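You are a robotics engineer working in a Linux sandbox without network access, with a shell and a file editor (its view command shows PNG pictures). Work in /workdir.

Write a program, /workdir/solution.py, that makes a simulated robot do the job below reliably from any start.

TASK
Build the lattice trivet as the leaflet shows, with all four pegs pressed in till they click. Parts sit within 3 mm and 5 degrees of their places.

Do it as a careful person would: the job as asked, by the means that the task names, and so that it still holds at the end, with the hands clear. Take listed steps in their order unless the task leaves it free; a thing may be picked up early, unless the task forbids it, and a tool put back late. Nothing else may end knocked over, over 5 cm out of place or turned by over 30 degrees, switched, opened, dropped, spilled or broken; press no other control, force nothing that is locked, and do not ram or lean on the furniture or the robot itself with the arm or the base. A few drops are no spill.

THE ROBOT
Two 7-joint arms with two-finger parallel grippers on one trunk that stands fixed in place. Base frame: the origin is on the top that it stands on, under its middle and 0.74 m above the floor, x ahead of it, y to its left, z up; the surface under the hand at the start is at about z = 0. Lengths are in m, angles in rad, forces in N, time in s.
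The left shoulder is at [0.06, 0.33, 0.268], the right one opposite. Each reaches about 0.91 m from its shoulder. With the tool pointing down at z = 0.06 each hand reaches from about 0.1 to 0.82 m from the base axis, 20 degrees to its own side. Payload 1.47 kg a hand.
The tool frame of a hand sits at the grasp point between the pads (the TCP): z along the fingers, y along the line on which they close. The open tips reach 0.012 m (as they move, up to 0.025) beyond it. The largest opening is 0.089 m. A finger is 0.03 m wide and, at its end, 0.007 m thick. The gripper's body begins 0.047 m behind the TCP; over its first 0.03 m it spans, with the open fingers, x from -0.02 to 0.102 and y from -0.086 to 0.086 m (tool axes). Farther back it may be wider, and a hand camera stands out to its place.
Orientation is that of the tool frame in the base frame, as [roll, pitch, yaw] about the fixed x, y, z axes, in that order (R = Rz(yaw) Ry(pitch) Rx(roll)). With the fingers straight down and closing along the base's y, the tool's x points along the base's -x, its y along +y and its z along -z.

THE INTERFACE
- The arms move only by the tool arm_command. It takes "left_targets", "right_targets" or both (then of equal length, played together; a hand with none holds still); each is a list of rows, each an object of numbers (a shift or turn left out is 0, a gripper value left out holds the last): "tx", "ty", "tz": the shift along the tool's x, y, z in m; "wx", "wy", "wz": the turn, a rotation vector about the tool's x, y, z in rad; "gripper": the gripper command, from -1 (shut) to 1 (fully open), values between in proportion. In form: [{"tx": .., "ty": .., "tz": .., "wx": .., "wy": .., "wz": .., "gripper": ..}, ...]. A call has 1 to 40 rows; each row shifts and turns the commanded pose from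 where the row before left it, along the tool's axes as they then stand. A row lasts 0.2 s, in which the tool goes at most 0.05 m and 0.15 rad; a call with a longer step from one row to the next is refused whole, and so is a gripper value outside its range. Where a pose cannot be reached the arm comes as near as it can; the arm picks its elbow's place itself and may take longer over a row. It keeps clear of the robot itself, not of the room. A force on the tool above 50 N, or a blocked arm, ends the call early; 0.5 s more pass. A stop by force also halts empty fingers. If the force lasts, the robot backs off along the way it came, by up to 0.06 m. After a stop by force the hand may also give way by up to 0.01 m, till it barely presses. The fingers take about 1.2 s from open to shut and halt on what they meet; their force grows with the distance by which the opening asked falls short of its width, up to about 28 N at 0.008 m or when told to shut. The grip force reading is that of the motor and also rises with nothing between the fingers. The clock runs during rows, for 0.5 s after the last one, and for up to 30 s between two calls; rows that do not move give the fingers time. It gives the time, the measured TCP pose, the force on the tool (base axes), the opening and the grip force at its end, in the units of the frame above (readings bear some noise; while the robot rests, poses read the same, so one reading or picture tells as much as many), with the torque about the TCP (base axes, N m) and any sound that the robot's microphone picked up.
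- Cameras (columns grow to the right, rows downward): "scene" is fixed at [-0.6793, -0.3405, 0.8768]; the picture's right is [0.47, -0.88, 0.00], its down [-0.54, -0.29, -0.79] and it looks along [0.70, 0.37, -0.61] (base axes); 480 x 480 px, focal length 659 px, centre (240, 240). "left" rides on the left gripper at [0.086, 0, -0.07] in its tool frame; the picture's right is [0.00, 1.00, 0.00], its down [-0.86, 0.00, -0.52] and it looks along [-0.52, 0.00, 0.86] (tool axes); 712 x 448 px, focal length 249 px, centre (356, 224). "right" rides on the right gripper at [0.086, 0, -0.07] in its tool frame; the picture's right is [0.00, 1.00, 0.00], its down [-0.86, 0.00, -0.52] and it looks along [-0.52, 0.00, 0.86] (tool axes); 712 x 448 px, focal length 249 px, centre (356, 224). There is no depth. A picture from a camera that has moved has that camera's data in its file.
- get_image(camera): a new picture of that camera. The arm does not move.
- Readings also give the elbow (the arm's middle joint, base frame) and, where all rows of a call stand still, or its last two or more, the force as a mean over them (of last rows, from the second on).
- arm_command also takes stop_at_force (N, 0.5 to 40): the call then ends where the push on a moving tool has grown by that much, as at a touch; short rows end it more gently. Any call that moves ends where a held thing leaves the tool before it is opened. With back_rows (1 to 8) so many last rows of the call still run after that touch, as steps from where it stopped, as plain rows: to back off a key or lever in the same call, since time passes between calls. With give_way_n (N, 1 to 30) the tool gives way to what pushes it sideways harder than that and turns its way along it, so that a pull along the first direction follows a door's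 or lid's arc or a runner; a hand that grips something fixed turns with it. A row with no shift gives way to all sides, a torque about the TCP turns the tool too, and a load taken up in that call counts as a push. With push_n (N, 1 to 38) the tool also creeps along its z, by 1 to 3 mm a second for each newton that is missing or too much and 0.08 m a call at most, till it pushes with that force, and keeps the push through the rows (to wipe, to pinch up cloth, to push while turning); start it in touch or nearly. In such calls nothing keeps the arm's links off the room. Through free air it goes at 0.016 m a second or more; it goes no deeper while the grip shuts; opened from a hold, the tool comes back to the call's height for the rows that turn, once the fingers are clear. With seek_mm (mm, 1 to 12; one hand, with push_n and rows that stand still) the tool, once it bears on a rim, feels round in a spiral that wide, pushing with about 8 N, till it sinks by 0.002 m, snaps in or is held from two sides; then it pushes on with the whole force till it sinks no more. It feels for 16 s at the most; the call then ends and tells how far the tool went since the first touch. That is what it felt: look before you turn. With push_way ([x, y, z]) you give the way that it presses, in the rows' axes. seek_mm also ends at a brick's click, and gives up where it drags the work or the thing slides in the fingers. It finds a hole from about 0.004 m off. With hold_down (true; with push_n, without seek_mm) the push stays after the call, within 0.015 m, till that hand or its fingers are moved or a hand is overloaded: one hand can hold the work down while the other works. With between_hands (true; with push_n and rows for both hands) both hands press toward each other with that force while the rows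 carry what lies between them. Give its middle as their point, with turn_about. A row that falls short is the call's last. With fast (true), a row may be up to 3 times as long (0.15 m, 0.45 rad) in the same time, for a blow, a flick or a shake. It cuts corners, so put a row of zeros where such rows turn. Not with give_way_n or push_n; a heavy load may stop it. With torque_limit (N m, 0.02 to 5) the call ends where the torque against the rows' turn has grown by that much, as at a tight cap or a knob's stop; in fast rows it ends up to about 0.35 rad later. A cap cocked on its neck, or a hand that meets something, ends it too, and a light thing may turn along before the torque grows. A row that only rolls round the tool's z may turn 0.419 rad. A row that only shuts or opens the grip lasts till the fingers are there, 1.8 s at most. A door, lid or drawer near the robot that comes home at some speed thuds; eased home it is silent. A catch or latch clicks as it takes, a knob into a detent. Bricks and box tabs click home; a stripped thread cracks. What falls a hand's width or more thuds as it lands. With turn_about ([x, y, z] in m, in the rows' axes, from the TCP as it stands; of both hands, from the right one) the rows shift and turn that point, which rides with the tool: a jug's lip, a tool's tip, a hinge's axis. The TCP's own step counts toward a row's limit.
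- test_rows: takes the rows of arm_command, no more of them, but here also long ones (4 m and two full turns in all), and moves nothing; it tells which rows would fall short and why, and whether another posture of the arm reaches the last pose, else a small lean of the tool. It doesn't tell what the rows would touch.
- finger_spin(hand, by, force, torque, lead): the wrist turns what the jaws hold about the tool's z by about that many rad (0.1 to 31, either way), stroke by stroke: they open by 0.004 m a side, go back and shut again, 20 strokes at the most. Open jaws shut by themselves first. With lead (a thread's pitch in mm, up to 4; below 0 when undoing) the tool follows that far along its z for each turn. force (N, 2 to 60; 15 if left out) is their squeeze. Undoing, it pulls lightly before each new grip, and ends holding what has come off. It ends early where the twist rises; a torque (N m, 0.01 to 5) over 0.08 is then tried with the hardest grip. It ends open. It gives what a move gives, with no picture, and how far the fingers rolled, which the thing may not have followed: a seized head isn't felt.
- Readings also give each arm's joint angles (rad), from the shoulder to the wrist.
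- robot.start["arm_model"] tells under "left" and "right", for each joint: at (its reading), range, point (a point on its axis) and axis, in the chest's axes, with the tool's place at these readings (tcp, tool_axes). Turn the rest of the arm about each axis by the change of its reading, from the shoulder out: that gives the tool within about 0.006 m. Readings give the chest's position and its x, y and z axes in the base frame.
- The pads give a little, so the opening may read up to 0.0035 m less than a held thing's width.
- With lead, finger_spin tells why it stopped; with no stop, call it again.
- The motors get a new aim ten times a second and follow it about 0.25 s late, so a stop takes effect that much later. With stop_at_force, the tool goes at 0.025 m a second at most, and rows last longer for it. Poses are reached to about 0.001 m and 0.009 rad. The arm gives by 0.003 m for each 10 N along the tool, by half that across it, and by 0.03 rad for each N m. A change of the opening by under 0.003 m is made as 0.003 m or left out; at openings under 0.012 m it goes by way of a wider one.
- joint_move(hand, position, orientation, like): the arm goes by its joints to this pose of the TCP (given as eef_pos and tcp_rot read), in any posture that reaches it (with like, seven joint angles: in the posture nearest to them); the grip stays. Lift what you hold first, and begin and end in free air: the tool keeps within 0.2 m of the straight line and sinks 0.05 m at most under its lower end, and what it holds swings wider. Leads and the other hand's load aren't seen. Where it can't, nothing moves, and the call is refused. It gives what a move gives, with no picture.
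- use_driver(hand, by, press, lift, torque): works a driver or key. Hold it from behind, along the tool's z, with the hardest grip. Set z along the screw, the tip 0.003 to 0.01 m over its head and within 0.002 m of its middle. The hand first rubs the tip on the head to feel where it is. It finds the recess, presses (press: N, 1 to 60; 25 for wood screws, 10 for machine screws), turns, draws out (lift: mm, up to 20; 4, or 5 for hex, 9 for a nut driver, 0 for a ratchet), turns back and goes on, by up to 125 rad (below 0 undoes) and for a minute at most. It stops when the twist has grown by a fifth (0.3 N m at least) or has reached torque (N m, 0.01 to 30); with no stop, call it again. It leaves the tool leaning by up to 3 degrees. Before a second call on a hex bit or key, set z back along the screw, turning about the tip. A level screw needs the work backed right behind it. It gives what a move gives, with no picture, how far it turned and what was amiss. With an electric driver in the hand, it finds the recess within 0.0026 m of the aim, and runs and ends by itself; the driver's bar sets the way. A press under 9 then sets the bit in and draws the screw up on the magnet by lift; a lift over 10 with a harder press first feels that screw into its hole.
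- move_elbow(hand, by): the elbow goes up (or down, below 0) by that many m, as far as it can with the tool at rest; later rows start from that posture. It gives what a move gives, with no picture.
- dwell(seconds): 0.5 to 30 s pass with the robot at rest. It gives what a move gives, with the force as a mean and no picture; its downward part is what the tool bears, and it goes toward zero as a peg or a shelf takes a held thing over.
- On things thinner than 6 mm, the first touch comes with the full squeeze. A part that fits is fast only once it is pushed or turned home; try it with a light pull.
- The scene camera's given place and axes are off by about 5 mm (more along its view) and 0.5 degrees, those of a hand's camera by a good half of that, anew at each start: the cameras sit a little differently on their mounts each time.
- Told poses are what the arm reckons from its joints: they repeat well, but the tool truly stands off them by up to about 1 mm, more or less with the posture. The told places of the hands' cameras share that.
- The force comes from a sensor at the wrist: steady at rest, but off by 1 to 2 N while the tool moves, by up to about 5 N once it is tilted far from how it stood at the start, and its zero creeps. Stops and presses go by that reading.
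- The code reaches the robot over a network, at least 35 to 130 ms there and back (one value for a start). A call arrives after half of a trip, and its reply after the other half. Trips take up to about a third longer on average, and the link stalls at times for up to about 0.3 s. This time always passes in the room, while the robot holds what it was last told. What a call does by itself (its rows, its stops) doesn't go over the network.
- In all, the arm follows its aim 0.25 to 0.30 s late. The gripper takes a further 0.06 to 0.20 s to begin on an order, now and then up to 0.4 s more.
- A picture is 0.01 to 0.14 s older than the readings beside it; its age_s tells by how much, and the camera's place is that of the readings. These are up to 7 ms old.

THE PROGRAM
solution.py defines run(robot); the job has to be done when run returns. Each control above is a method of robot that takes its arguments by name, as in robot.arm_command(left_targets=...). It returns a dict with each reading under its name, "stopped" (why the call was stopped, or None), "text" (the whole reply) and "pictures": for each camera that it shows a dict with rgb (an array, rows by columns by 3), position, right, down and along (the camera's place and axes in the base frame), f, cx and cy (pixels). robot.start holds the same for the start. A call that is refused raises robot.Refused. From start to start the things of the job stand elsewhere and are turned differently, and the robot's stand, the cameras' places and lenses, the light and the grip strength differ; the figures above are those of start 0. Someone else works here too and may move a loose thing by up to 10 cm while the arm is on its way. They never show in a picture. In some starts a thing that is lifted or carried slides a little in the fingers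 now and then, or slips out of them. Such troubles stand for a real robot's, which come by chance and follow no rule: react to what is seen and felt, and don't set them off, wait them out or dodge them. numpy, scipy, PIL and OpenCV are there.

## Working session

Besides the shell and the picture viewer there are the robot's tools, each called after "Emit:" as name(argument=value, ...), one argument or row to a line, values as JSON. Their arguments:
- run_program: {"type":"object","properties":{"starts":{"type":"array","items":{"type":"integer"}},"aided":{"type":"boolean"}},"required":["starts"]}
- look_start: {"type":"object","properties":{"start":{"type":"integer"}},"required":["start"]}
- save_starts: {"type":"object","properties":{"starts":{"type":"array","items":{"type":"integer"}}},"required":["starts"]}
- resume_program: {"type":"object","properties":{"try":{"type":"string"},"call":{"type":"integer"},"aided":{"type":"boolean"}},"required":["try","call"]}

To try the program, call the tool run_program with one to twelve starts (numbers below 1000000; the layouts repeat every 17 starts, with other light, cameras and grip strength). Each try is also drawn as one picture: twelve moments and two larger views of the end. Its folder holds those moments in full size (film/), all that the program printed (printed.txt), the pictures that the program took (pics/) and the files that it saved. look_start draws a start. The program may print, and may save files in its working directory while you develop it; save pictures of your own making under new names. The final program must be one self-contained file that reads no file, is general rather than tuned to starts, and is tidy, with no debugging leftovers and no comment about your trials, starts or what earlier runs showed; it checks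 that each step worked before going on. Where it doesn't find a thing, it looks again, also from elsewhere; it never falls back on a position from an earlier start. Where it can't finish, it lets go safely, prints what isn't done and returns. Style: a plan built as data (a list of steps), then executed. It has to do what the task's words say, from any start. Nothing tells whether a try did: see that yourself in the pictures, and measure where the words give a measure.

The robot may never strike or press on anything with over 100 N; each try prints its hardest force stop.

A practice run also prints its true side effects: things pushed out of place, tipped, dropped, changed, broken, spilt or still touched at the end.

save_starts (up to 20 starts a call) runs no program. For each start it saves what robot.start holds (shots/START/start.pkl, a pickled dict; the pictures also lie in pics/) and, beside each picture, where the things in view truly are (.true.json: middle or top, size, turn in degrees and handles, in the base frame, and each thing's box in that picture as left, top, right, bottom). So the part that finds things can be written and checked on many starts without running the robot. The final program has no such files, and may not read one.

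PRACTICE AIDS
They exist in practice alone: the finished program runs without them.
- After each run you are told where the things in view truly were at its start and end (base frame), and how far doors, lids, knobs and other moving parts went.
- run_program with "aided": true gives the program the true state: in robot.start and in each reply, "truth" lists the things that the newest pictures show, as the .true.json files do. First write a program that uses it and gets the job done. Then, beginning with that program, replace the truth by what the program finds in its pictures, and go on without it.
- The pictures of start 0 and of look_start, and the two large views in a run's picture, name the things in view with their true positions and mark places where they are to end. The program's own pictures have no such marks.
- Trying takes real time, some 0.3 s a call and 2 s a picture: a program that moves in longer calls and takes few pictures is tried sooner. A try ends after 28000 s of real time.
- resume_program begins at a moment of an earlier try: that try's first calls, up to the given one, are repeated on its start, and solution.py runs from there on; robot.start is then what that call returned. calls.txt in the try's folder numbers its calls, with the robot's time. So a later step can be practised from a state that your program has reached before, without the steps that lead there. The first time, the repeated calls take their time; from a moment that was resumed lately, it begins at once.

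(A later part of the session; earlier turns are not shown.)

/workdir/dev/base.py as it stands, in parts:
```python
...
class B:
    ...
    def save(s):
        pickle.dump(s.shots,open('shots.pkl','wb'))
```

View /workdir/dev/v004.png

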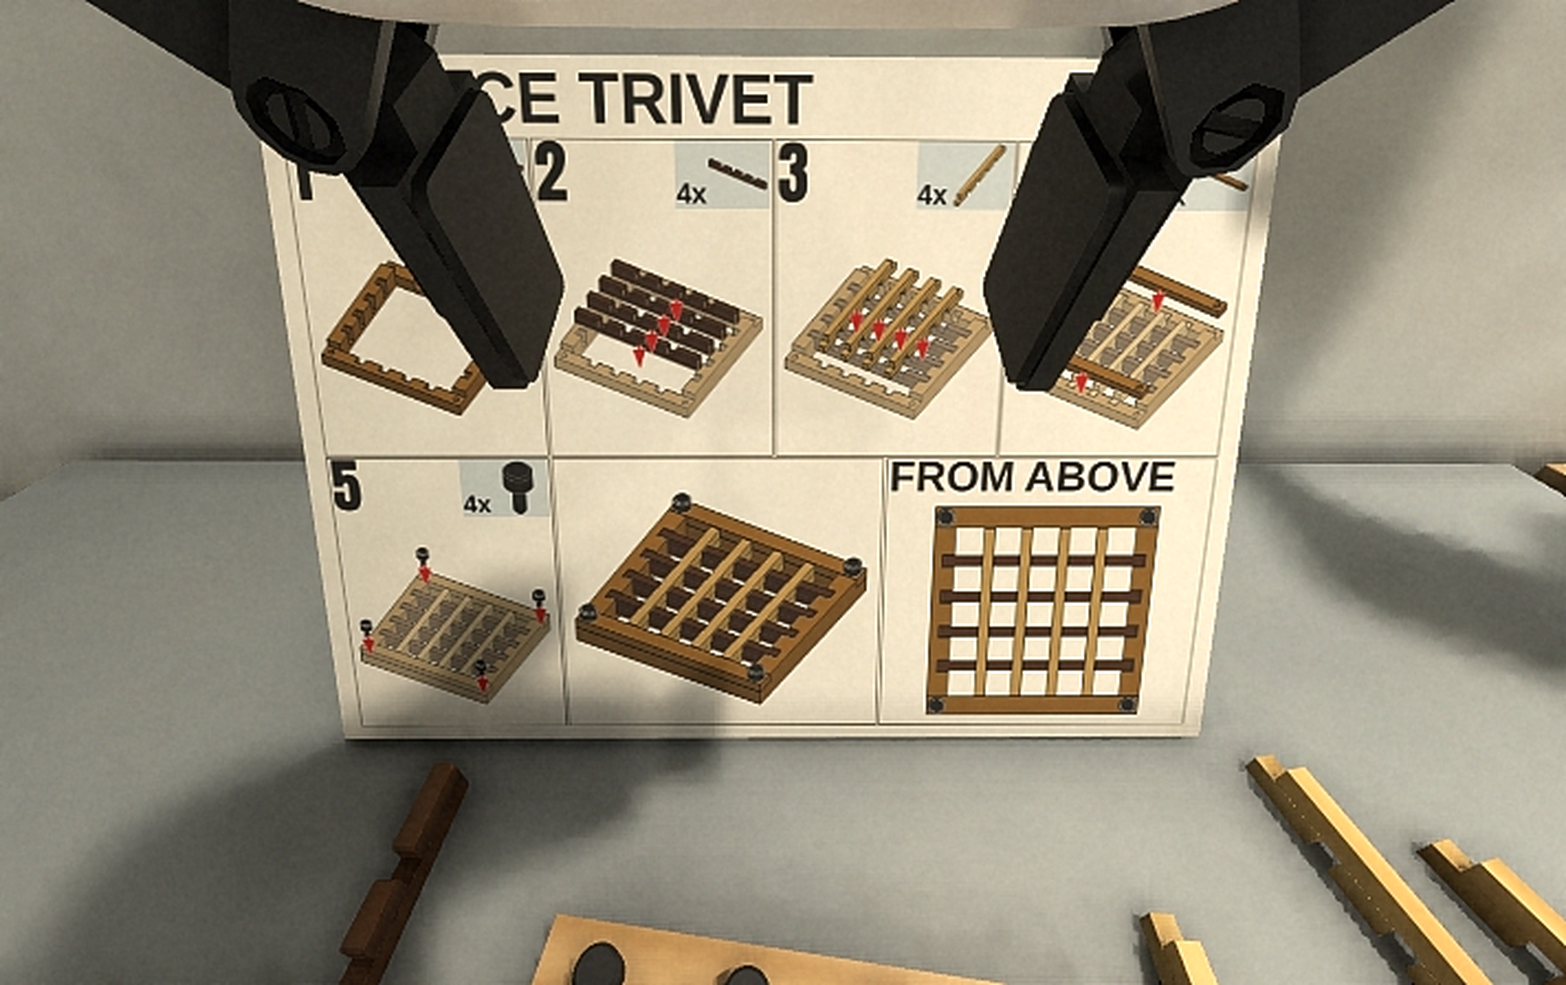

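View /workdir/dev/v013.png

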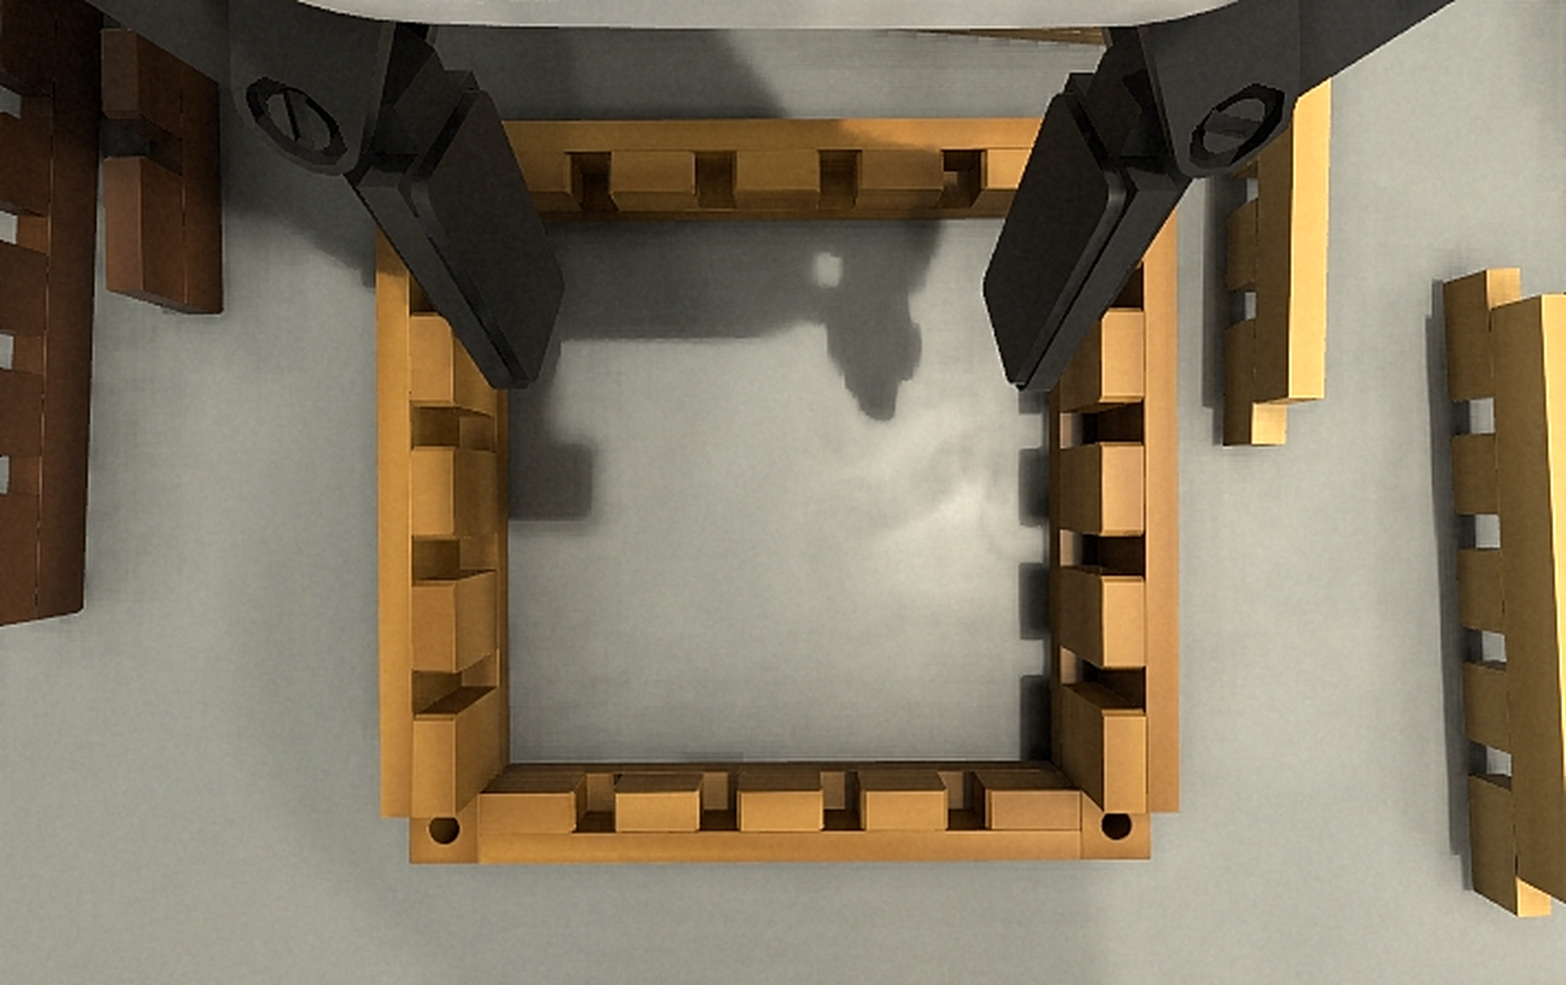

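View /workdir/dev/v011.png

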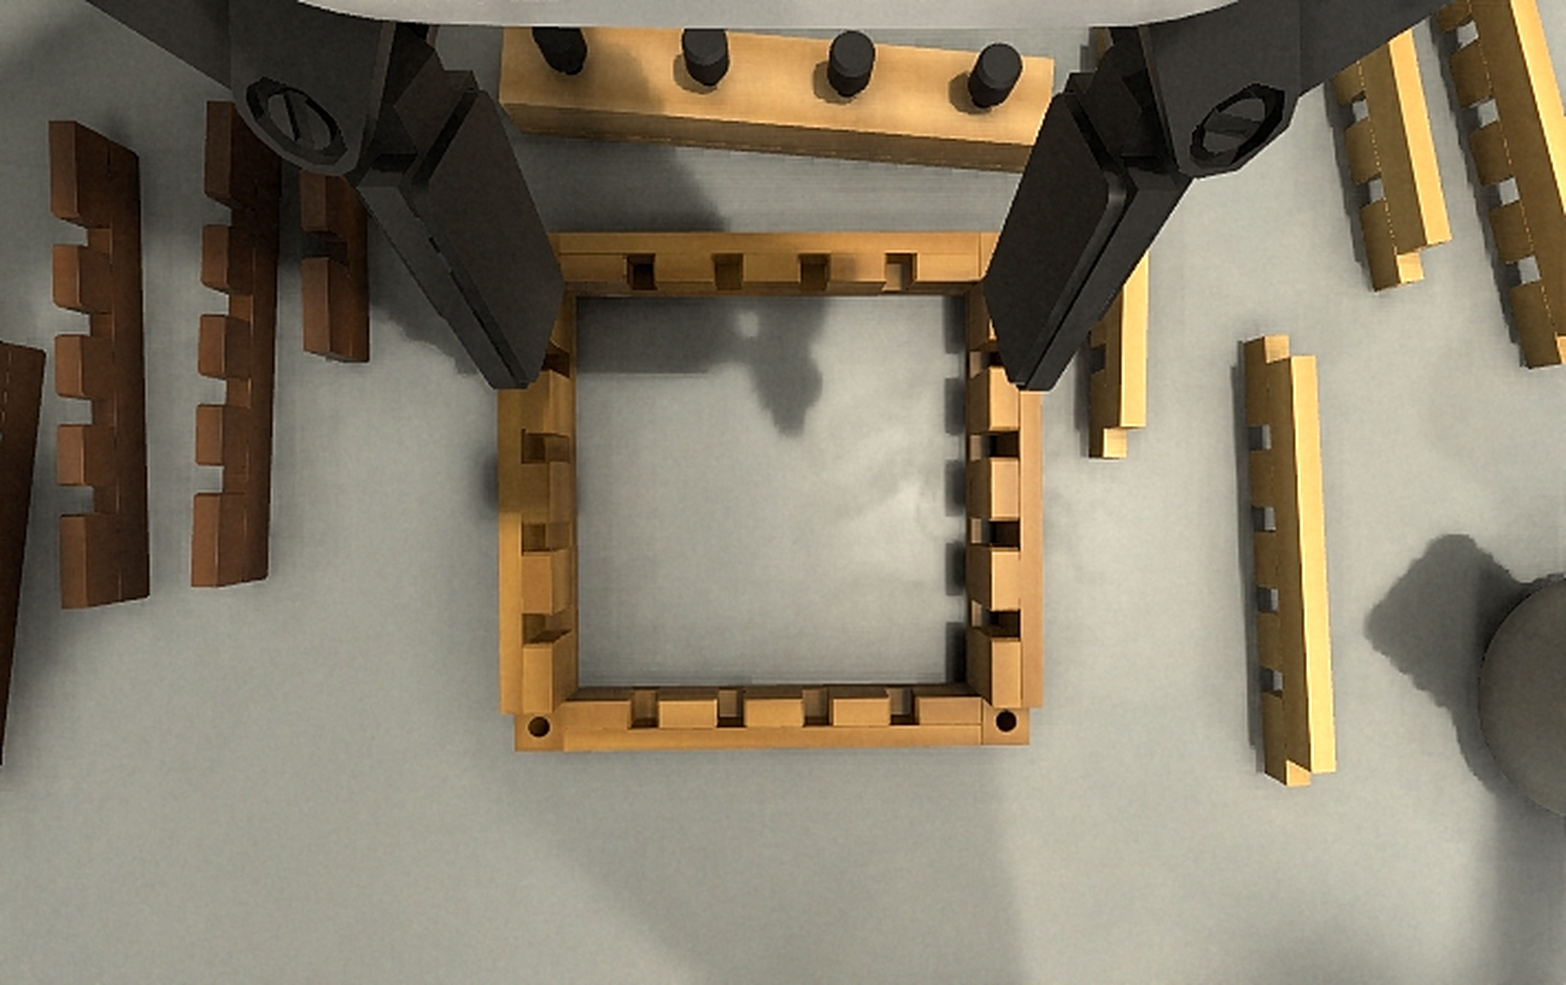

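View /workdir/dev/v018.png

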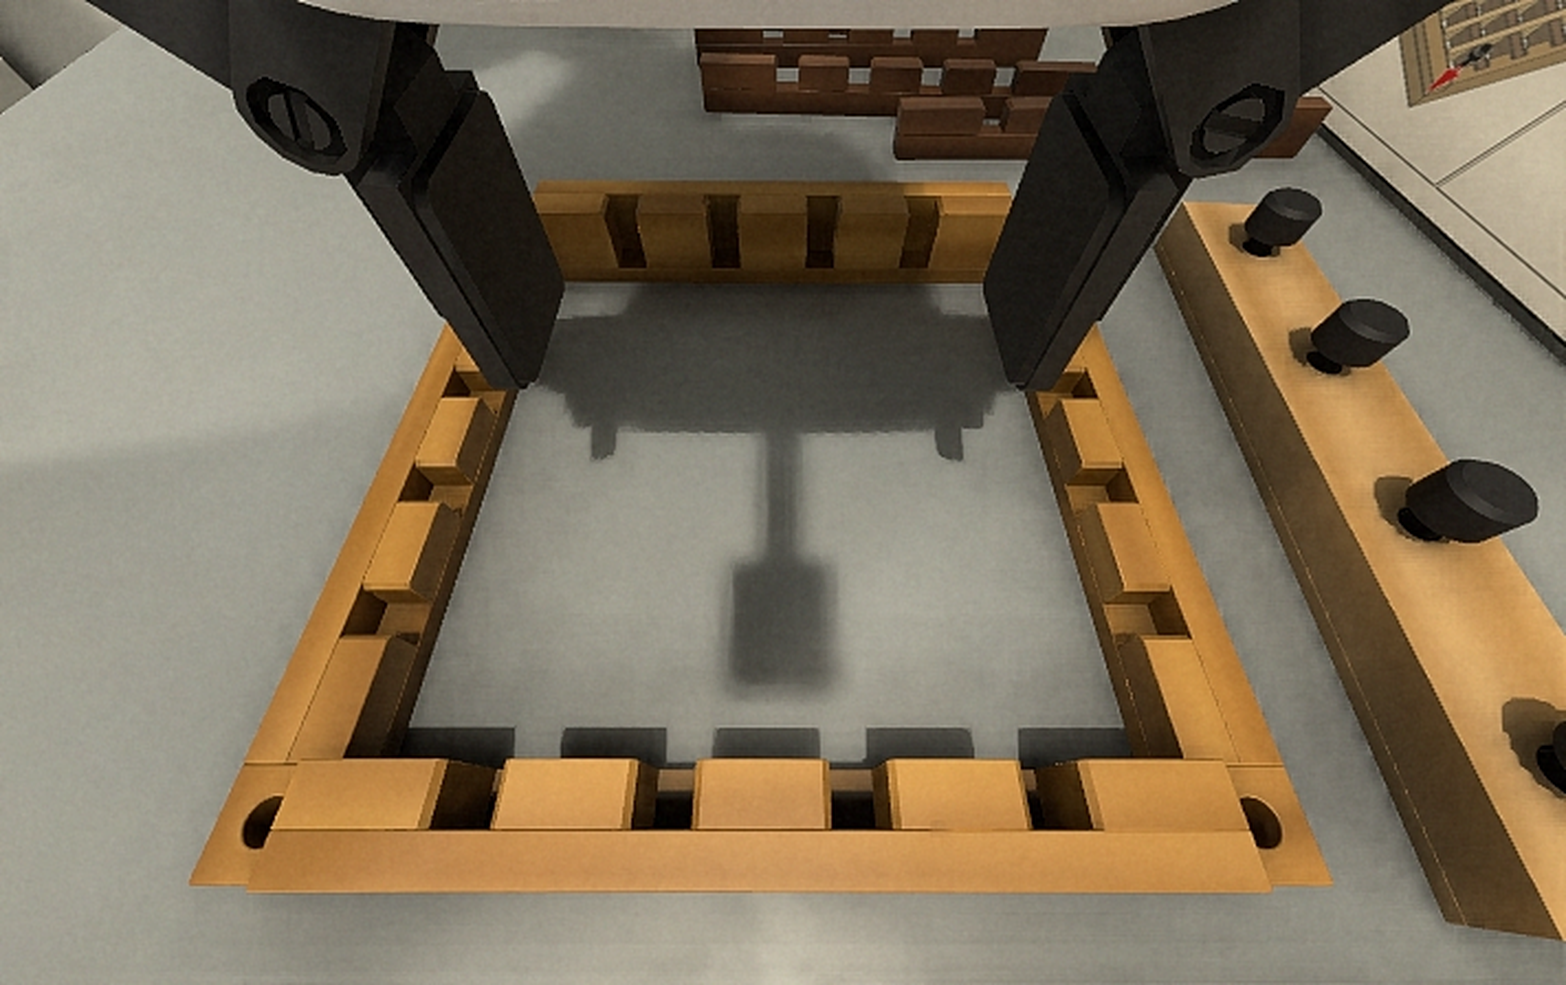

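View /workdir/dev/v025.png

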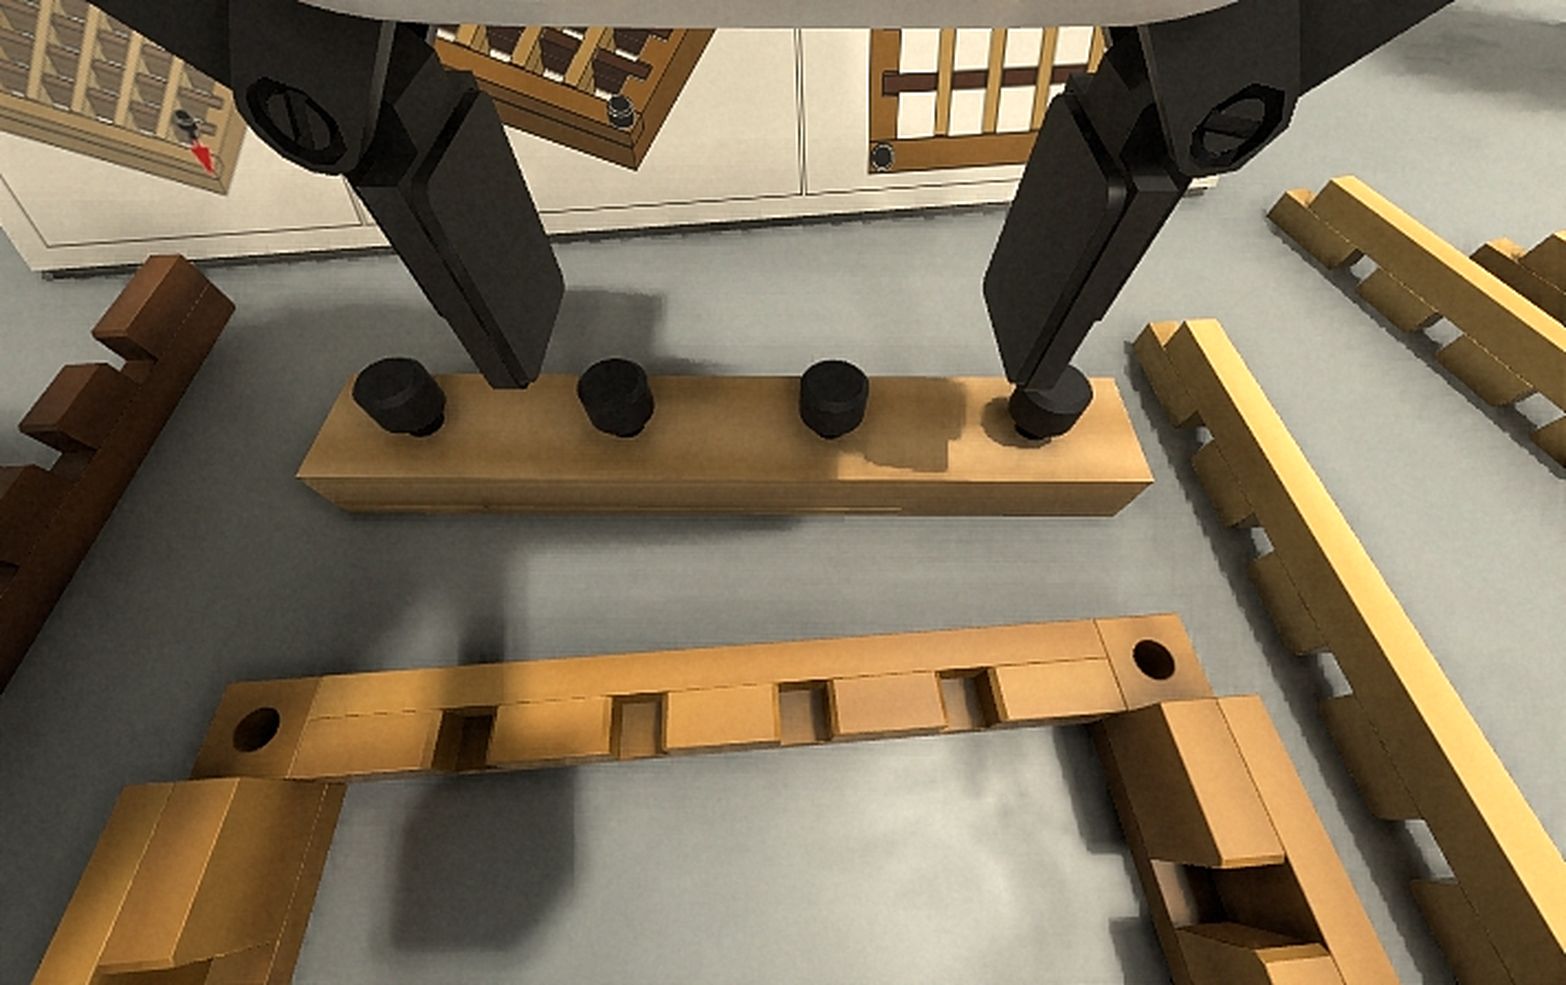

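View /workdir/dev/v022.png

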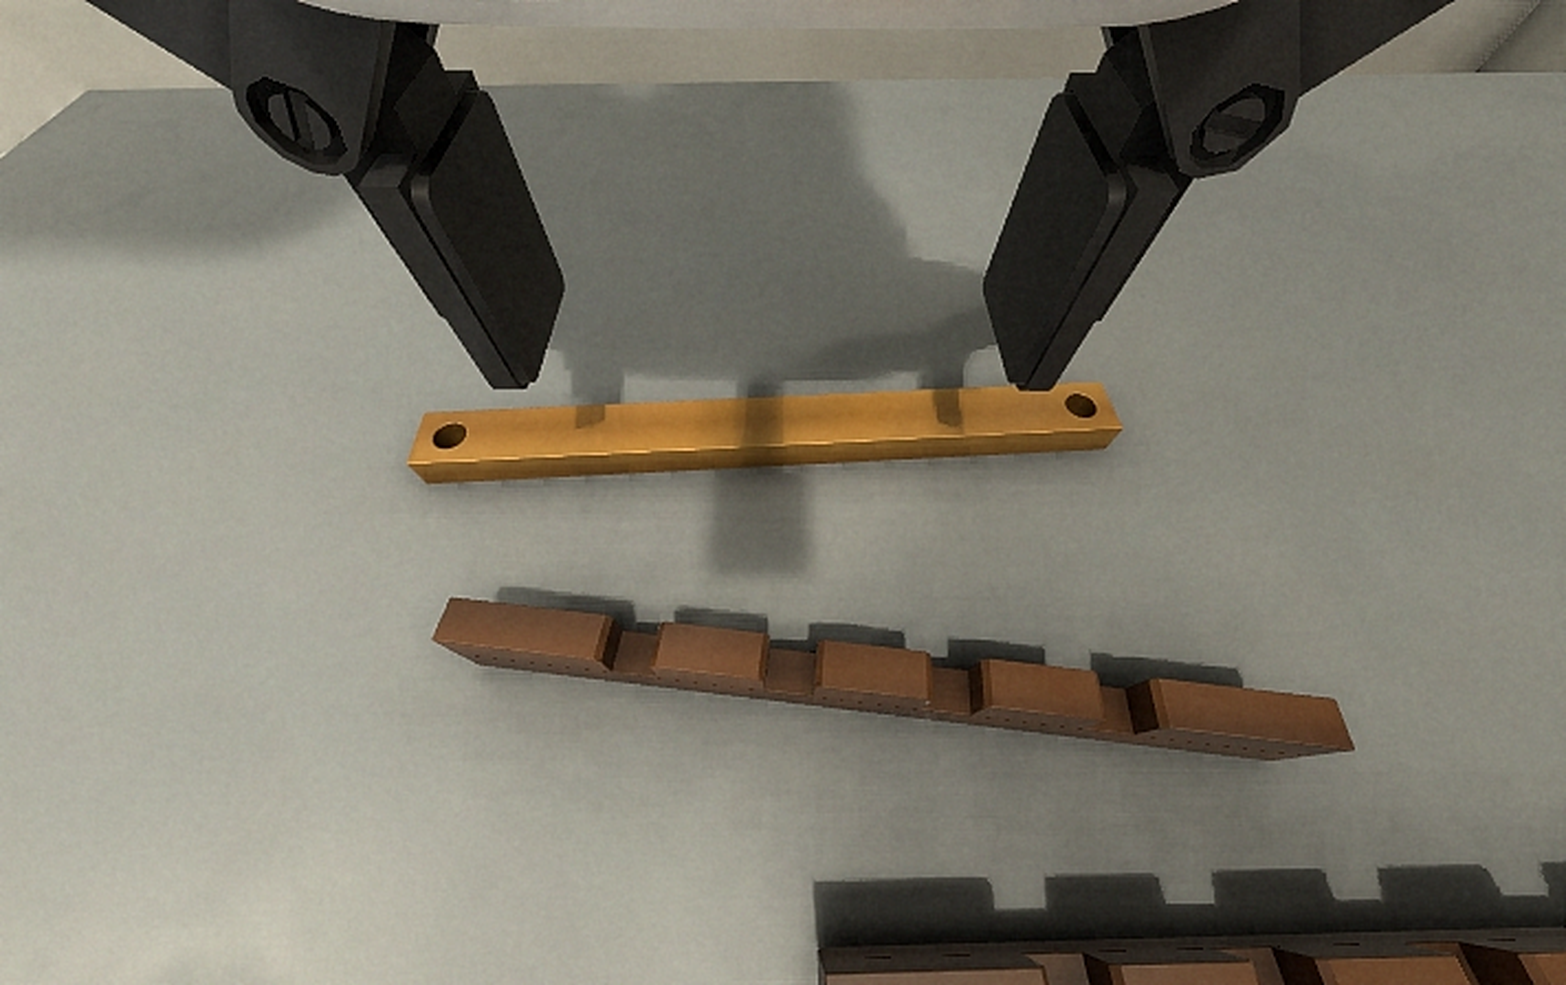

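```bash
cd /workdir; python3 -c "
import pickle
S=pickle.load(open('runs/003_start0/shots.pkl','rb'))
h,p,t,o=S[4]
print({k:v for k,v in p.items() if k!='rgb'}); print(t[:3] if isinstance(t,list) else t); print(o)
from PIL import Image
im=Image.fromarray(S[9][1]['rgb']).rotate(180)
a=im.crop((330,140,530,340)).resize((800,800),Image.NEAREST)
im=Image.fromarray(S[6][1]['rgb']).rotate(180)
b=im.crop((512,180,712,380)).resize((800,800),Image.NEAREST)
W=Image.new('RGB',(1600,800)); W.paste(a,(0,0)); W.paste(b,(800,0)); W.point(lambda v:min(255,int(v*1.6))).save('dev/z.png')
"
```

```text
{'position': array([0.303 , 0.1631, 0.161 ]), 'right': array([0.7438, 0.6683, 0.0038]), 'down': array([ 0.6683, -0.7439,  0.0032]), 'along': array([ 5.e-03,  1.e-04, -1.e+00]), 'f': 248.6, 'cx': 356.0, 'cy': 224.0, 'age_s': 0.039}
[{'name': 'trivet frame', 'centre': [0.303, 0.162, 0.013], 'size': [0.19, 0.19, 0.026], 'yaw': -138.0, 'tilt': 0, 'foot_top_z': [0.0, 0.026]}, {'name': 'dark slat', 'centre': [0.516, 0.17, 0.01], 'size': [0.173, 0.009, 0.02], 'yaw': -47.0, 'tilt': 0, 'foot_top_z': [0.0, 0.02]}, {'name': 'pale slat', 'centre': [0.271, -0.001, 0.01], 'size': [0.173, 0.009, 0.02], 'yaw': -49.0, 'tilt': 0, 'foot_top_z': [0.0, 0.02]}]
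{'stopped': None, 'text': 'taken', 'taken': ''}
```

View /workdir/dev/z.png

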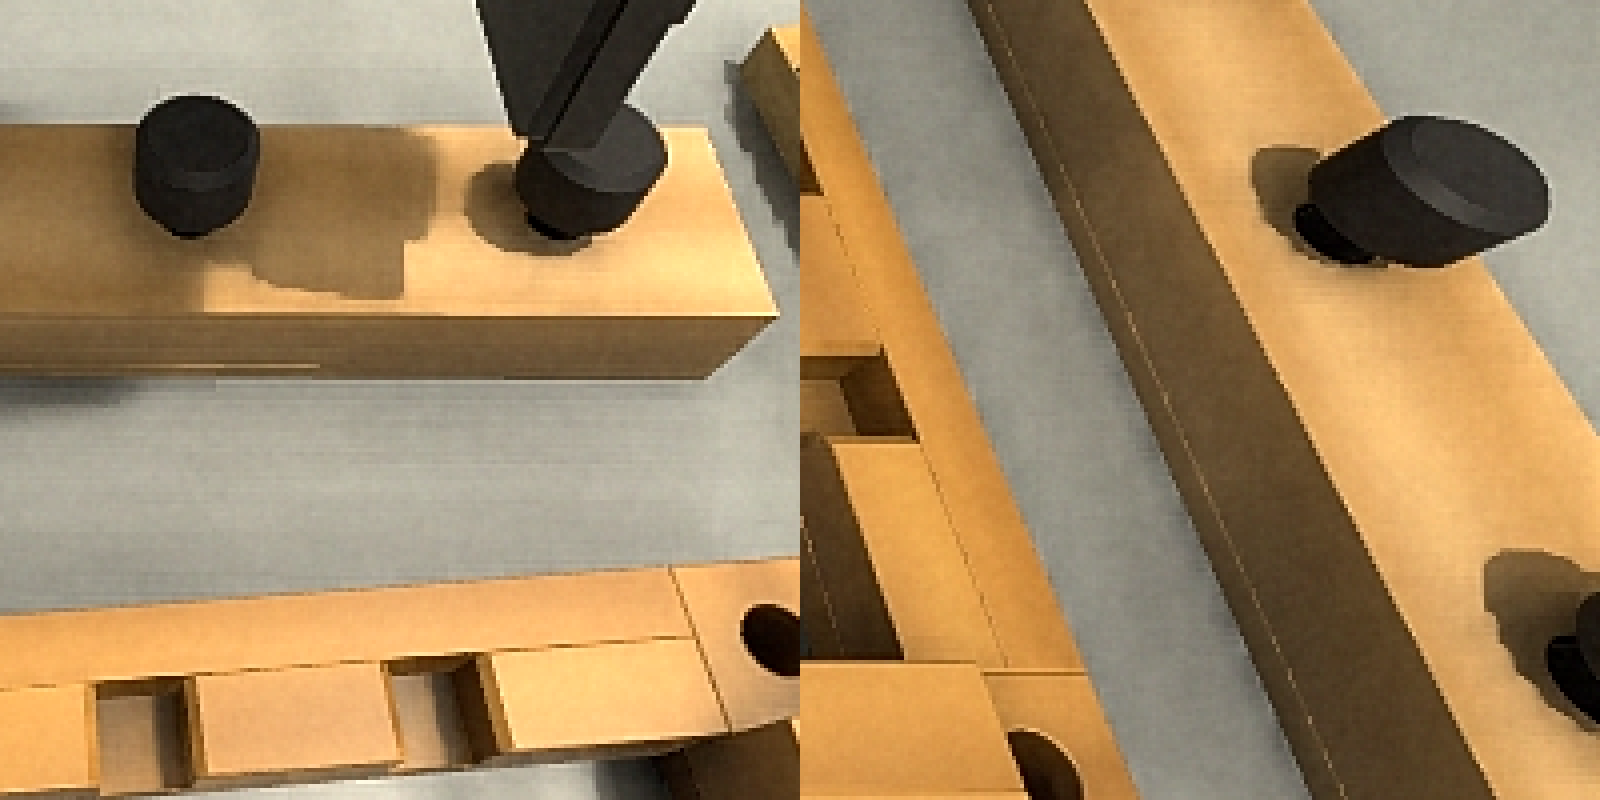

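```bash
cd /workdir; cat > dev/fit0.py <<'E'
import numpy as np, cv2, pickle
from scipy.spatial.transform import Rotation as Rot
from scipy.ndimage import map_coordinates, gaussian_filter
from scipy.optimize import least_squares
def T(p=(0,0,0),R=np.eye(3)):
    M=np.eye(4); M[:3,:3]=R; M[:3,3]=p; return M
def exp(x): return T(x[:3],Rot.from_rotvec(x[3:6]).as_matrix())
def ap(M,P): return P@M[:3,:3].T+M[:3,3]
inv=np.linalg.inv
def camT(p):
    R=np.column_stack([p['right'],p['down'],p['along']]); U,_,V=np.linalg.svd(R)
    return T(p['position'],U@V)
def inside(boxes,P):
    return ((P[:,None]>boxes[None,:,0])&(P[:,None]<boxes[None,:,1])).all(2).any(1)
def edges(boxes,step=0.002):
    P=[];D=[]
    for b in boxes:
        for a in range(3):
            u,v=(a+1)%3,(a+2)%3
            L=b[1,a]-b[0,a]; n=max(1,int(L/step))
            for i in (0,1):
                for j in (0,1):
                    p=np.zeros((n,3)); p[:,a]=b[0,a]+(np.arange(n)+.5)*L/n; p[:,u]=b[i,u]; p[:,v]=b[j,v]
                    e=np.eye(3)*1e-4
                    c=sum(inside(boxes,p+s*e[u]+t*e[v]).astype(int) for s in(-1,1) for t in(-1,1))
                    p=p[c==1]; P.append(p); D.append(np.tile(np.eye(3)[a],(len(p),1)))
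    return np.vstack(P),np.vstack(D)
def hidden(boxes,eye,P):
    d=P-eye; d[np.abs(d)<1e-9]=1e-9
    t0=(boxes[None,:,0]+1e-4-eye)/d[:,None]; t1=(boxes[None,:,1]-1e-4-eye)/d[:,None]
    a=np.minimum(t0,t1).max(2); b=np.maximum(t0,t1).min(2)
    return ((a<b)&(a<1)&(b>0)).any(1)
def proj(Pc,f=248.6,k=0,c=(355.5,223.5)):
    x=Pc[:,:2]/Pc[:,2:3]; r2=(x**2).sum(1,keepdims=True)
    return x*f*(1+k*r2)+c
def box(x0,x1,y0,y1,z0,z1): return np.array([[min(x0,x1),min(y0,y1),z0],[max(x0,x1),max(y0,y1),z1]])*1e-3
def frame(pitch=31.2,w=10,dep=9,floor=6):
    B=[]; c=(np.arange(4)-1.5)*pitch; e=np.r_[-78,np.c_[c-w/2,c+w/2].ravel(),78].reshape(-1,2)
    for s in(-1,1):
        B+=[box(s*(78+dep),s*95,-78,78,0,26),box(s*78,s*95,-95,95,0,floor),box(-95,95,s*78,s*95,0,floor),box(-95,95,s*(78+dep),s*95,0,16),box(s*78,s*95,78,95,0,16),box(s*78,s*95,-78,-95,0,16)]
        for a,b in e: B+=[box(s*78,s*95,a,b,0,26),box(a,b,s*78,s*95,0,16)]
    return np.array(B)
def search(img,uv,n,rad):
    s=np.arange(-rad-1,rad+1.01,0.5)
    q=uv[:,None]+s[None,:,None]*n[:,None]
    t=np.c_[-n[:,1],n[:,0]]
    v=0
    for o in(-1,0,1):
        qq=(q+o*t[:,None]).astype(np.float32)
        v=v+cv2.remap(img,qq[...,0],qq[...,1],cv2.INTER_LINEAR)/3
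    g=np.linalg.norm(v[:,2:]-v[:,:-2],axis=2); s=s[1:-1]
    w=g*np.exp(-0.5*(s/rad)**2)
    i=np.clip(w.argmax(1),1,len(s)-2); r=np.arange(len(i))
    a,b,c=g[r,i-1],g[r,i],g[r,i+1]
    off=s[i]+0.5*np.clip(0.5*(a-c)/np.minimum(a-2*b+c,-1e-6),-1,1)
    return off,b
def fingers(rgb):
    m=np.zeros(rgb.shape[:2],np.uint8)
    for sx in(1,-1):
        pl=np.array([[100,448],[90,320],[110,265],[135,265],[210,370],[270,390],[356,440],[356,448]]); pl[:,0]=356+sx*pl[:,0]
        cv2.fillPoly(m,[pl],1)
    m[425:]=1; return m
def ortho(rgb,C,M,z,x0,x1,y0,y1,res,f=248.6,axis=2):
    X,Y=np.meshgrid(np.arange(x0,x1,res),np.arange(y1,y0,-res))
    cols=[X.ravel(),Y.ravel()]; cols.insert(axis,np.full(X.size,z))
    P=np.column_stack(cols)*1e-3
    uv=proj(ap(inv(C)@M,P),f).astype(np.float32).reshape(*X.shape,2)
    return cv2.remap(rgb,uv[...,0],uv[...,1],cv2.INTER_CUBIC)
E
cat > dev/m1.py <<'E'
import sys; sys.path.insert(0,'dev')
from fit0 import *
S=pickle.load(open('runs/003_start0/shots.pkl','rb'))
ids=[3,4,5,6,9]
F=frame(); P,D=edges(F)
outer=(np.abs(P[:,:2]).max(1)>0.0949)|(P[:,2]<1e-4)
P,D=P[outer],D[outer]
M0=T([.303,.162,0],Rot.from_euler('z',-138,degrees=True).as_matrix())
x=np.zeros(11+6*len(ids))
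def unpack(x,j): return M0@exp(np.r_[x[0],x[1],0,0,0,x[2]]),camT(S[ids[j]][1])@exp(x[3:9])@exp(x[11+6*j:17+6*j]),248.6*(1+x[9]),x[10]
for rad in (12,8,5,3,2,2):
    obs=[]
    for j,i in enumerate(ids):
        rgb=S[i][1]['rgb']; img=gaussian_filter(rgb.astype(np.float32),(0.6,0.6,0))
        M,C,f,k=unpack(x,j); A=inv(C)@M
        uv=proj(ap(A,P),f,k); d=proj(ap(A,P+D*1e-4),f,k)-uv; d/=np.linalg.norm(d,axis=1,keepdims=True); n=np.c_[-d[:,1],d[:,0]]
        ok=~hidden(F,inv(A)[:3,3],P)&(uv[:,0]>5)&(uv[:,0]<706)&(uv[:,1]>5)&(uv[:,1]<442)&(ap(A,P)[:,2]>0.02)
        ok[ok]&=fingers(rgb)[uv[ok,1].astype(int),uv[ok,0].astype(int)]==0
        off,g=search(img,uv[ok],n[ok],rad); good=g>8
        obs.append((P[ok][good],(uv[ok]+off[:,None]*n[ok])[good],n[ok][good]))
    def res(x):
        r=[]
        for j,(p,q,n) in enumerate(obs):
            M,C,f,k=unpack(x,j); r.append(((proj(ap(inv(C)@M,p),f,k)-q)*n).sum(1))
        return np.concatenate(r+[(x[11:].reshape(-1,6)/[3e-4,3e-4,3e-4,1e-3,1e-3,1e-3]).ravel()*0.5,x[9:11]*(1e4 if rad>3 else 1)])
    o=least_squares(res,x,loss='cauchy',f_scale=rad/5,x_scale=1e-3); x=o.x
    print(rad,np.round(x[:11]*1e3,2),np.median(np.abs(o.fun)))
print(np.round(x[11:].reshape(-1,6)*1e3,2))
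cams={}
for j,i in enumerate(ids):
    M,C,f,k=unpack(x,j); cams[i]=C
pickle.dump((M,cams,x),open('dev/m1.pkl','wb'))
def grid(im,x0,x1,y0,y1,res):
    im=np.clip(im*1.4,0,255).astype(np.uint8)
    for v in range(int(np.ceil(x0/5))*5,int(x1),5):
        u=int(round((v-x0)/res)); cv2.line(im,(u,0),(u,12),(255,0,0),1); 
        if v%10==0: cv2.putText(im,str(v),(u-8,26),0,0.4,(255,0,0))
    for v in range(int(np.ceil(y0/5))*5,int(y1),5):
        u=int(round((y1-v)/res)); cv2.line(im,(0,u),(12,u),(255,0,0),1); cv2.putText(im,str(v),(14,u+4),0,0.4,(255,0,0))
    return im
Mr=M@exp([0,0,0,0,0,np.pi/2])
a=grid(ortho(S[6][1]['rgb'],cams[6],Mr,26,-100,100,-100,-70,0.125,f),-100,100,-100,-70,.125)
b=grid(ortho(S[9][1]['rgb'],cams[9],M,16,-100,100,70,100,0.125,f),-100,100,70,100,.125)
c=grid(ortho(S[4][1]['rgb'],cams[4],M,16,-100,100,-100,-70,0.125,f),-100,100,-100,-70,.125)
d=grid(ortho(S[6][1]['rgb'],cams[6],Mr,78,-100,100,-3,30,0.125,f,axis=1),-100,100,-3,30,.125)
cv2.imwrite('dev/z.png',np.vstack([a,b,c,d])[...,::-1])
E
python3 dev/m1.py
```

```text
12 [  0.15  -0.31  -8.82  -0.46  -0.     4.23   3.54 -10.8   12.47  -0.
  -0.  ] 1.0155794304989816
8 [-0.47 -0.28  2.4  -1.    0.19  4.71  4.23 -6.95  1.73 -0.05  0.1 ] 0.4769078563196987
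5 [-0.44 -0.28  6.02 -1.36  0.43  4.23  5.6  -5.14 -1.72 -0.06  6.12] 0.40676679180358466
3 [ -0.46  -0.38   7.3   -1.49   0.86   9.09  15.58  -4.48  -2.82 -43.5
   3.25] 0.31270928092391503
2 [ -0.41  -0.36   9.08  -1.58   0.8    9.89  16.94  -4.08  -4.49 -50.74
   2.57] 0.2898653507113705
2 [ -0.46  -0.34   9.55  -1.73   0.85  10.25  17.57  -3.29  -4.53 -53.12
   1.58] 0.295179846692648
[[-1.700e-01  1.900e-01  4.580e+00 -1.176e+01 -3.300e-01  1.800e-01]
 [ 1.000e-01 -1.400e-01  1.720e+00 -1.148e+01  6.000e-02  6.100e-01]
 [ 5.000e-02  4.600e-01 -1.200e-01  2.000e+00 -6.000e-02 -2.100e-01]
 [-1.000e-02 -9.000e-02  1.400e-01 -1.400e-01  3.300e-01 -6.500e-01]
 [-1.075e+01 -1.630e+00 -1.030e+00 -2.280e+01  9.262e+01  2.370e+01]]
```

View /workdir/dev/z.png

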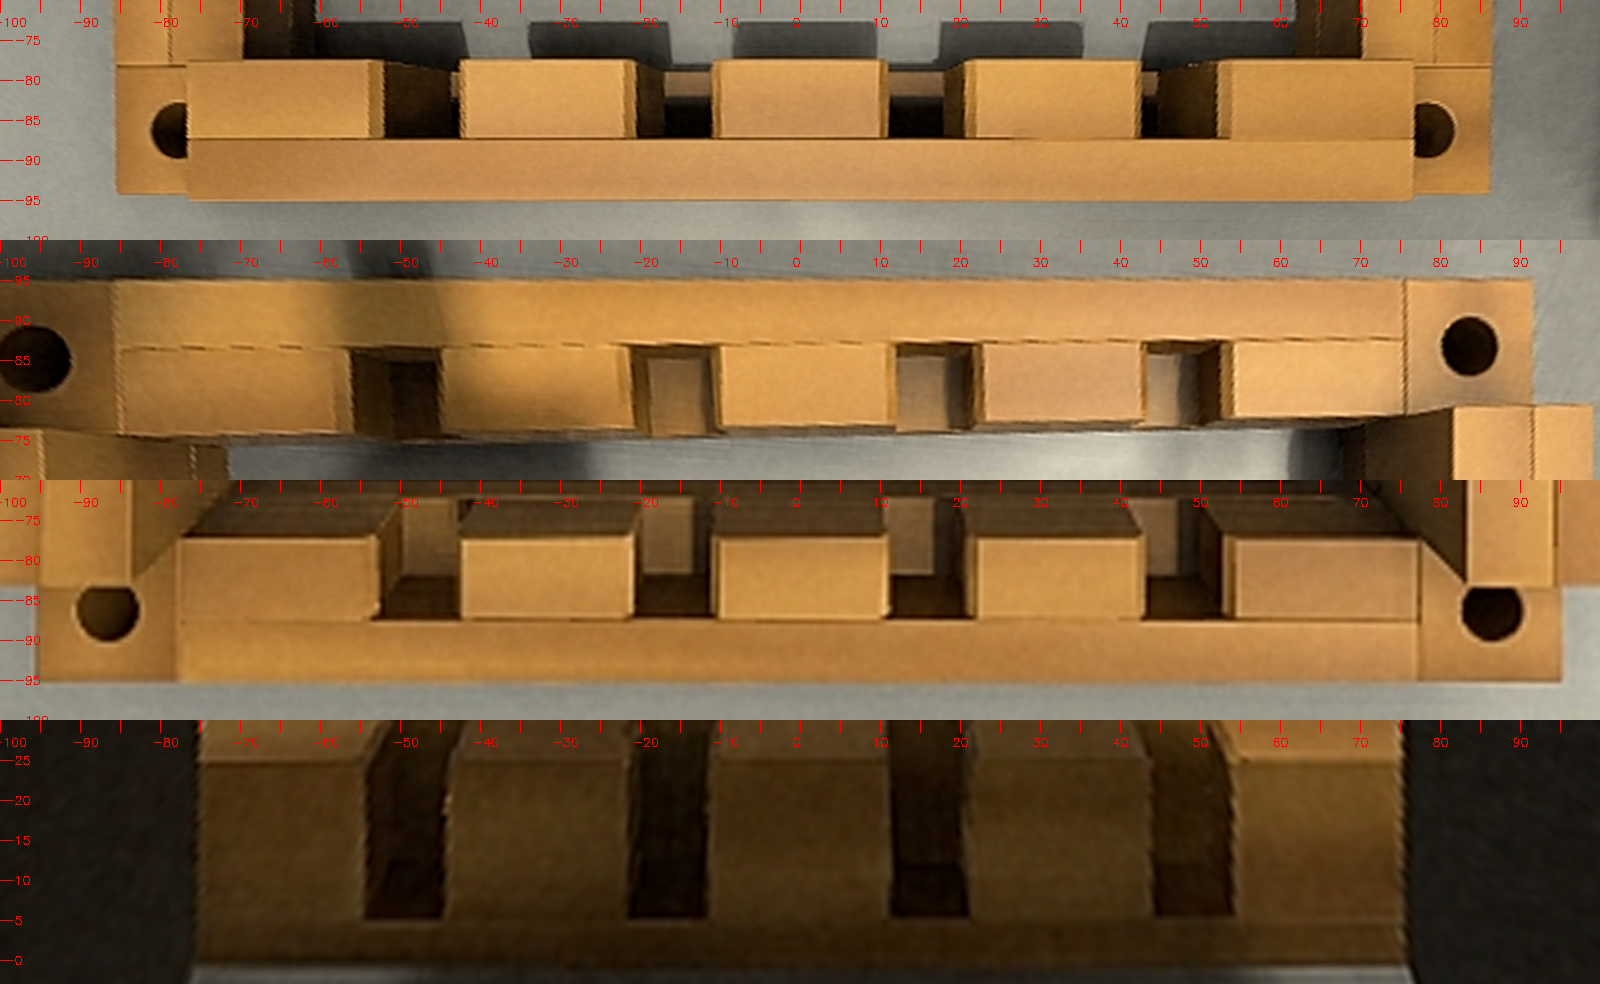

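```bash
cd /workdir; cat > dev/m1.py <<'E'
import sys; sys.path.insert(0,'dev')
from fit0 import *
S=pickle.load(open('runs/003_start0/shots.pkl','rb'))
ids=[3,4,5,6,9]
def frame(pitch=32,w=10,dep=10.3,floor=6,I=77):
    B=[]; c=(np.arange(4)-1.5)*pitch; e=np.r_[-I,np.c_[c-w/2,c+w/2].ravel(),I].reshape(-1,2)
    for s in(-1,1):
        B+=[box(s*(I+dep),s*95,-I,I,0,26),box(s*I,s*95,-95,95,0,floor),box(-95,95,s*I,s*95,0,floor),box(-95,95,s*(I+dep),s*95,0,16),box(s*I,s*95,I,95,0,16),box(s*I,s*95,-I,-95,0,16)]
        for a,b in e: B+=[box(s*I,s*95,a,b,0,26),box(a,b,s*I,s*95,0,16)]
    return np.array(B)
F=frame(); P,D=edges(F)
keep=~((np.abs(P[:,:2]).min(1)<0.06)&(np.abs(P[:,:2]).max(1)>0.0771)&(np.abs(P[:,:2]).max(1)<0.0872)&(P[:,2]>0.01))
P,D=P[keep],D[keep]
kx=np.array([0,11,21,43,53,77,87.3,95])*1e-3; kz=np.array([0,6,16,26])*1e-3
def warp(p,d):
    q=p.copy()
    for a in(0,1): q[:,a]+=np.sign(p[:,a])*np.interp(np.abs(p[:,a]),kx,np.r_[0,d[:6],0])
    q[:,2]+=np.interp(p[:,2],kz,np.r_[0,d[6:8],0]); return q
M0=T([.303,.162,0],Rot.from_euler('z',-138,degrees=True).as_matrix())
x=np.zeros(21+6*len(ids))
def unpack(x,j): return M0@exp(np.r_[x[0],x[1],0,0,0,x[2]]),camT(S[ids[j]][1])@exp(x[3:9])@exp(x[21+6*j:27+6*j]),248.6*(1+x[9]),x[10]
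for rad in (12,8,5,3,2,2,1.5):
    obs=[]
    for j,i in enumerate(ids):
        rgb=S[i][1]['rgb']; img=gaussian_filter(rgb.astype(np.float32),(0.6,0.6,0))
        M,C,f,k=unpack(x,j); A=inv(C)@M; Pw=warp(P,x[11:19])
        uv=proj(ap(A,Pw),f,k); d=proj(ap(A,Pw+D*1e-4),f,k)-uv; d/=np.linalg.norm(d,axis=1,keepdims=True); n=np.c_[-d[:,1],d[:,0]]
        ok=~hidden(F,inv(A)[:3,3],P)&(uv[:,0]>5)&(uv[:,0]<706)&(uv[:,1]>5)&(uv[:,1]<442)&(ap(A,P)[:,2]>0.02)
        ok[ok]&=fingers(rgb)[uv[ok,1].astype(int),uv[ok,0].astype(int)]==0
        off,g=search(img,uv[ok],n[ok],rad); good=g>8
        obs.append((P[ok][good],(uv[ok]+off[:,None]*n[ok])[good],n[ok][good]))
    def res(x):
        r=[]
        for j,(p,q,n) in enumerate(obs):
            M,C,f,k=unpack(x,j); e=((proj(ap(inv(C)@M,warp(p,x[11:19])),f,k)-q)*n).sum(1); c=rad/5
            r.append(np.sign(e)*c*np.sqrt(np.log1p((e/c)**2)))
        return np.concatenate(r+[(x[21:].reshape(-1,6)/[3e-4,3e-4,3e-4,1e-3,1e-3,1e-3]).ravel()*1,x[9:21]*(1e5 if rad>3 else 1)])
    o=least_squares(res,x,x_scale=1e-3); x=o.x
    print(rad,np.round(x[:19]*1e3,2),np.median(np.abs(o.fun)))
print(np.round(x[21:].reshape(-1,6)*1e3,2))
cams={}
for j,i in enumerate(ids):
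    M,C,f,k=unpack(x,j); cams[i]=C
pickle.dump((M,cams,x),open('dev/m1.pkl','wb'))
def grid(im,x0,x1,y0,y1,res):
    im=np.clip(im*1.4,0,255).astype(np.uint8)
    for v in range(int(np.ceil(x0/5))*5,int(x1),5):
        u=int(round((v-x0)/res)); cv2.line(im,(u,0),(u,12),(255,0,0),1); 
        if v%10==0: cv2.putText(im,str(v),(u-8,26),0,0.4,(255,0,0))
    for v in range(int(np.ceil(y0/5))*5,int(y1),5):
        u=int(round((y1-v)/res)); cv2.line(im,(0,u),(12,u),(255,0,0),1); cv2.putText(im,str(v),(14,u+4),0,0.4,(255,0,0))
    return im
Mr=M@exp([0,0,0,0,0,np.pi/2])
a=grid(ortho(S[6][1]['rgb'],cams[6],Mr,26,0,100,-100,-70,0.0625,f),0,100,-100,-70,.0625)
b=grid(ortho(S[9][1]['rgb'],cams[9],M,16,0,100,70,100,0.0625,f),0,100,70,100,.0625)
cv2.imwrite('dev/z.png',np.vstack([a,b])[...,::-1])
E
python3 dev/m1.py
```

```text
12 [-5.100e-01 -5.000e-02 -1.513e+01 -1.500e-01  7.200e-01  4.340e+00
  6.380e+00 -9.700e+00  1.857e+01  0.000e+00 -0.000e+00  1.000e-02
 -1.000e-02  0.000e+00 -1.000e-02  5.000e-02 -0.000e+00 -1.000e-02
 -2.000e-02] 0.5371139321629465
8 [-4.300e-01 -1.100e-01 -1.171e+01 -5.400e-01  5.400e-01  4.490e+00
  5.840e+00 -7.920e+00  1.599e+01  0.000e+00 -0.000e+00  0.000e+00
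 -1.000e-02  0.000e+00 -1.000e-02  3.000e-02 -1.000e-02 -0.000e+00
 -1.000e-02] 0.26403779778857017
5 [-3.700e-01 -2.800e-01 -6.810e+00 -7.800e-01  2.300e-01  4.700e+00
  5.060e+00 -6.960e+00  1.123e+01  0.000e+00 -0.000e+00  0.000e+00
 -0.000e+00  0.000e+00 -0.000e+00  3.000e-02 -1.000e-02 -0.000e+00
 -1.000e-02] 0.21098987732979824
3 [-0.35 -0.47 -4.2  -0.88 -0.06  4.49  4.36 -6.63  8.64  2.29  0.52  0.08
 -0.14  0.05 -0.16  0.1  -0.1  -0.07 -0.15] 0.1586045241091144
2 [-0.33 -0.47 -4.55 -0.89 -0.08  4.52  4.3  -6.85  8.96  2.16  0.38  0.08
 -0.13  0.04 -0.15  0.11 -0.09 -0.07 -0.14] 0.14177046920765532
2 [-0.32 -0.47 -4.47 -0.9  -0.08  4.54  4.3  -6.84  8.91  2.1   0.35  0.08
 -0.14  0.04 -0.15  0.11 -0.09 -0.07 -0.14] 0.1410065430216488
1.5 [-0.31 -0.46 -5.41 -0.9  -0.1   4.57  4.2  -7.1   9.78  1.88  0.1   0.07
 -0.13  0.04 -0.14  0.11 -0.1  -0.07 -0.14] 0.1388278470085836
[[-0.31  0.34 -0.16 -0.55 -0.11  0.62]
 [-0.33  0.28  0.31  0.24  1.2   0.16]
 [-0.18 -0.07 -0.33  0.04 -1.43 -0.43]
 [ 0.04 -0.    0.04 -0.39 -0.91 -0.77]
 [ 0.78 -0.54  0.14  0.66  1.25  0.43]]
```

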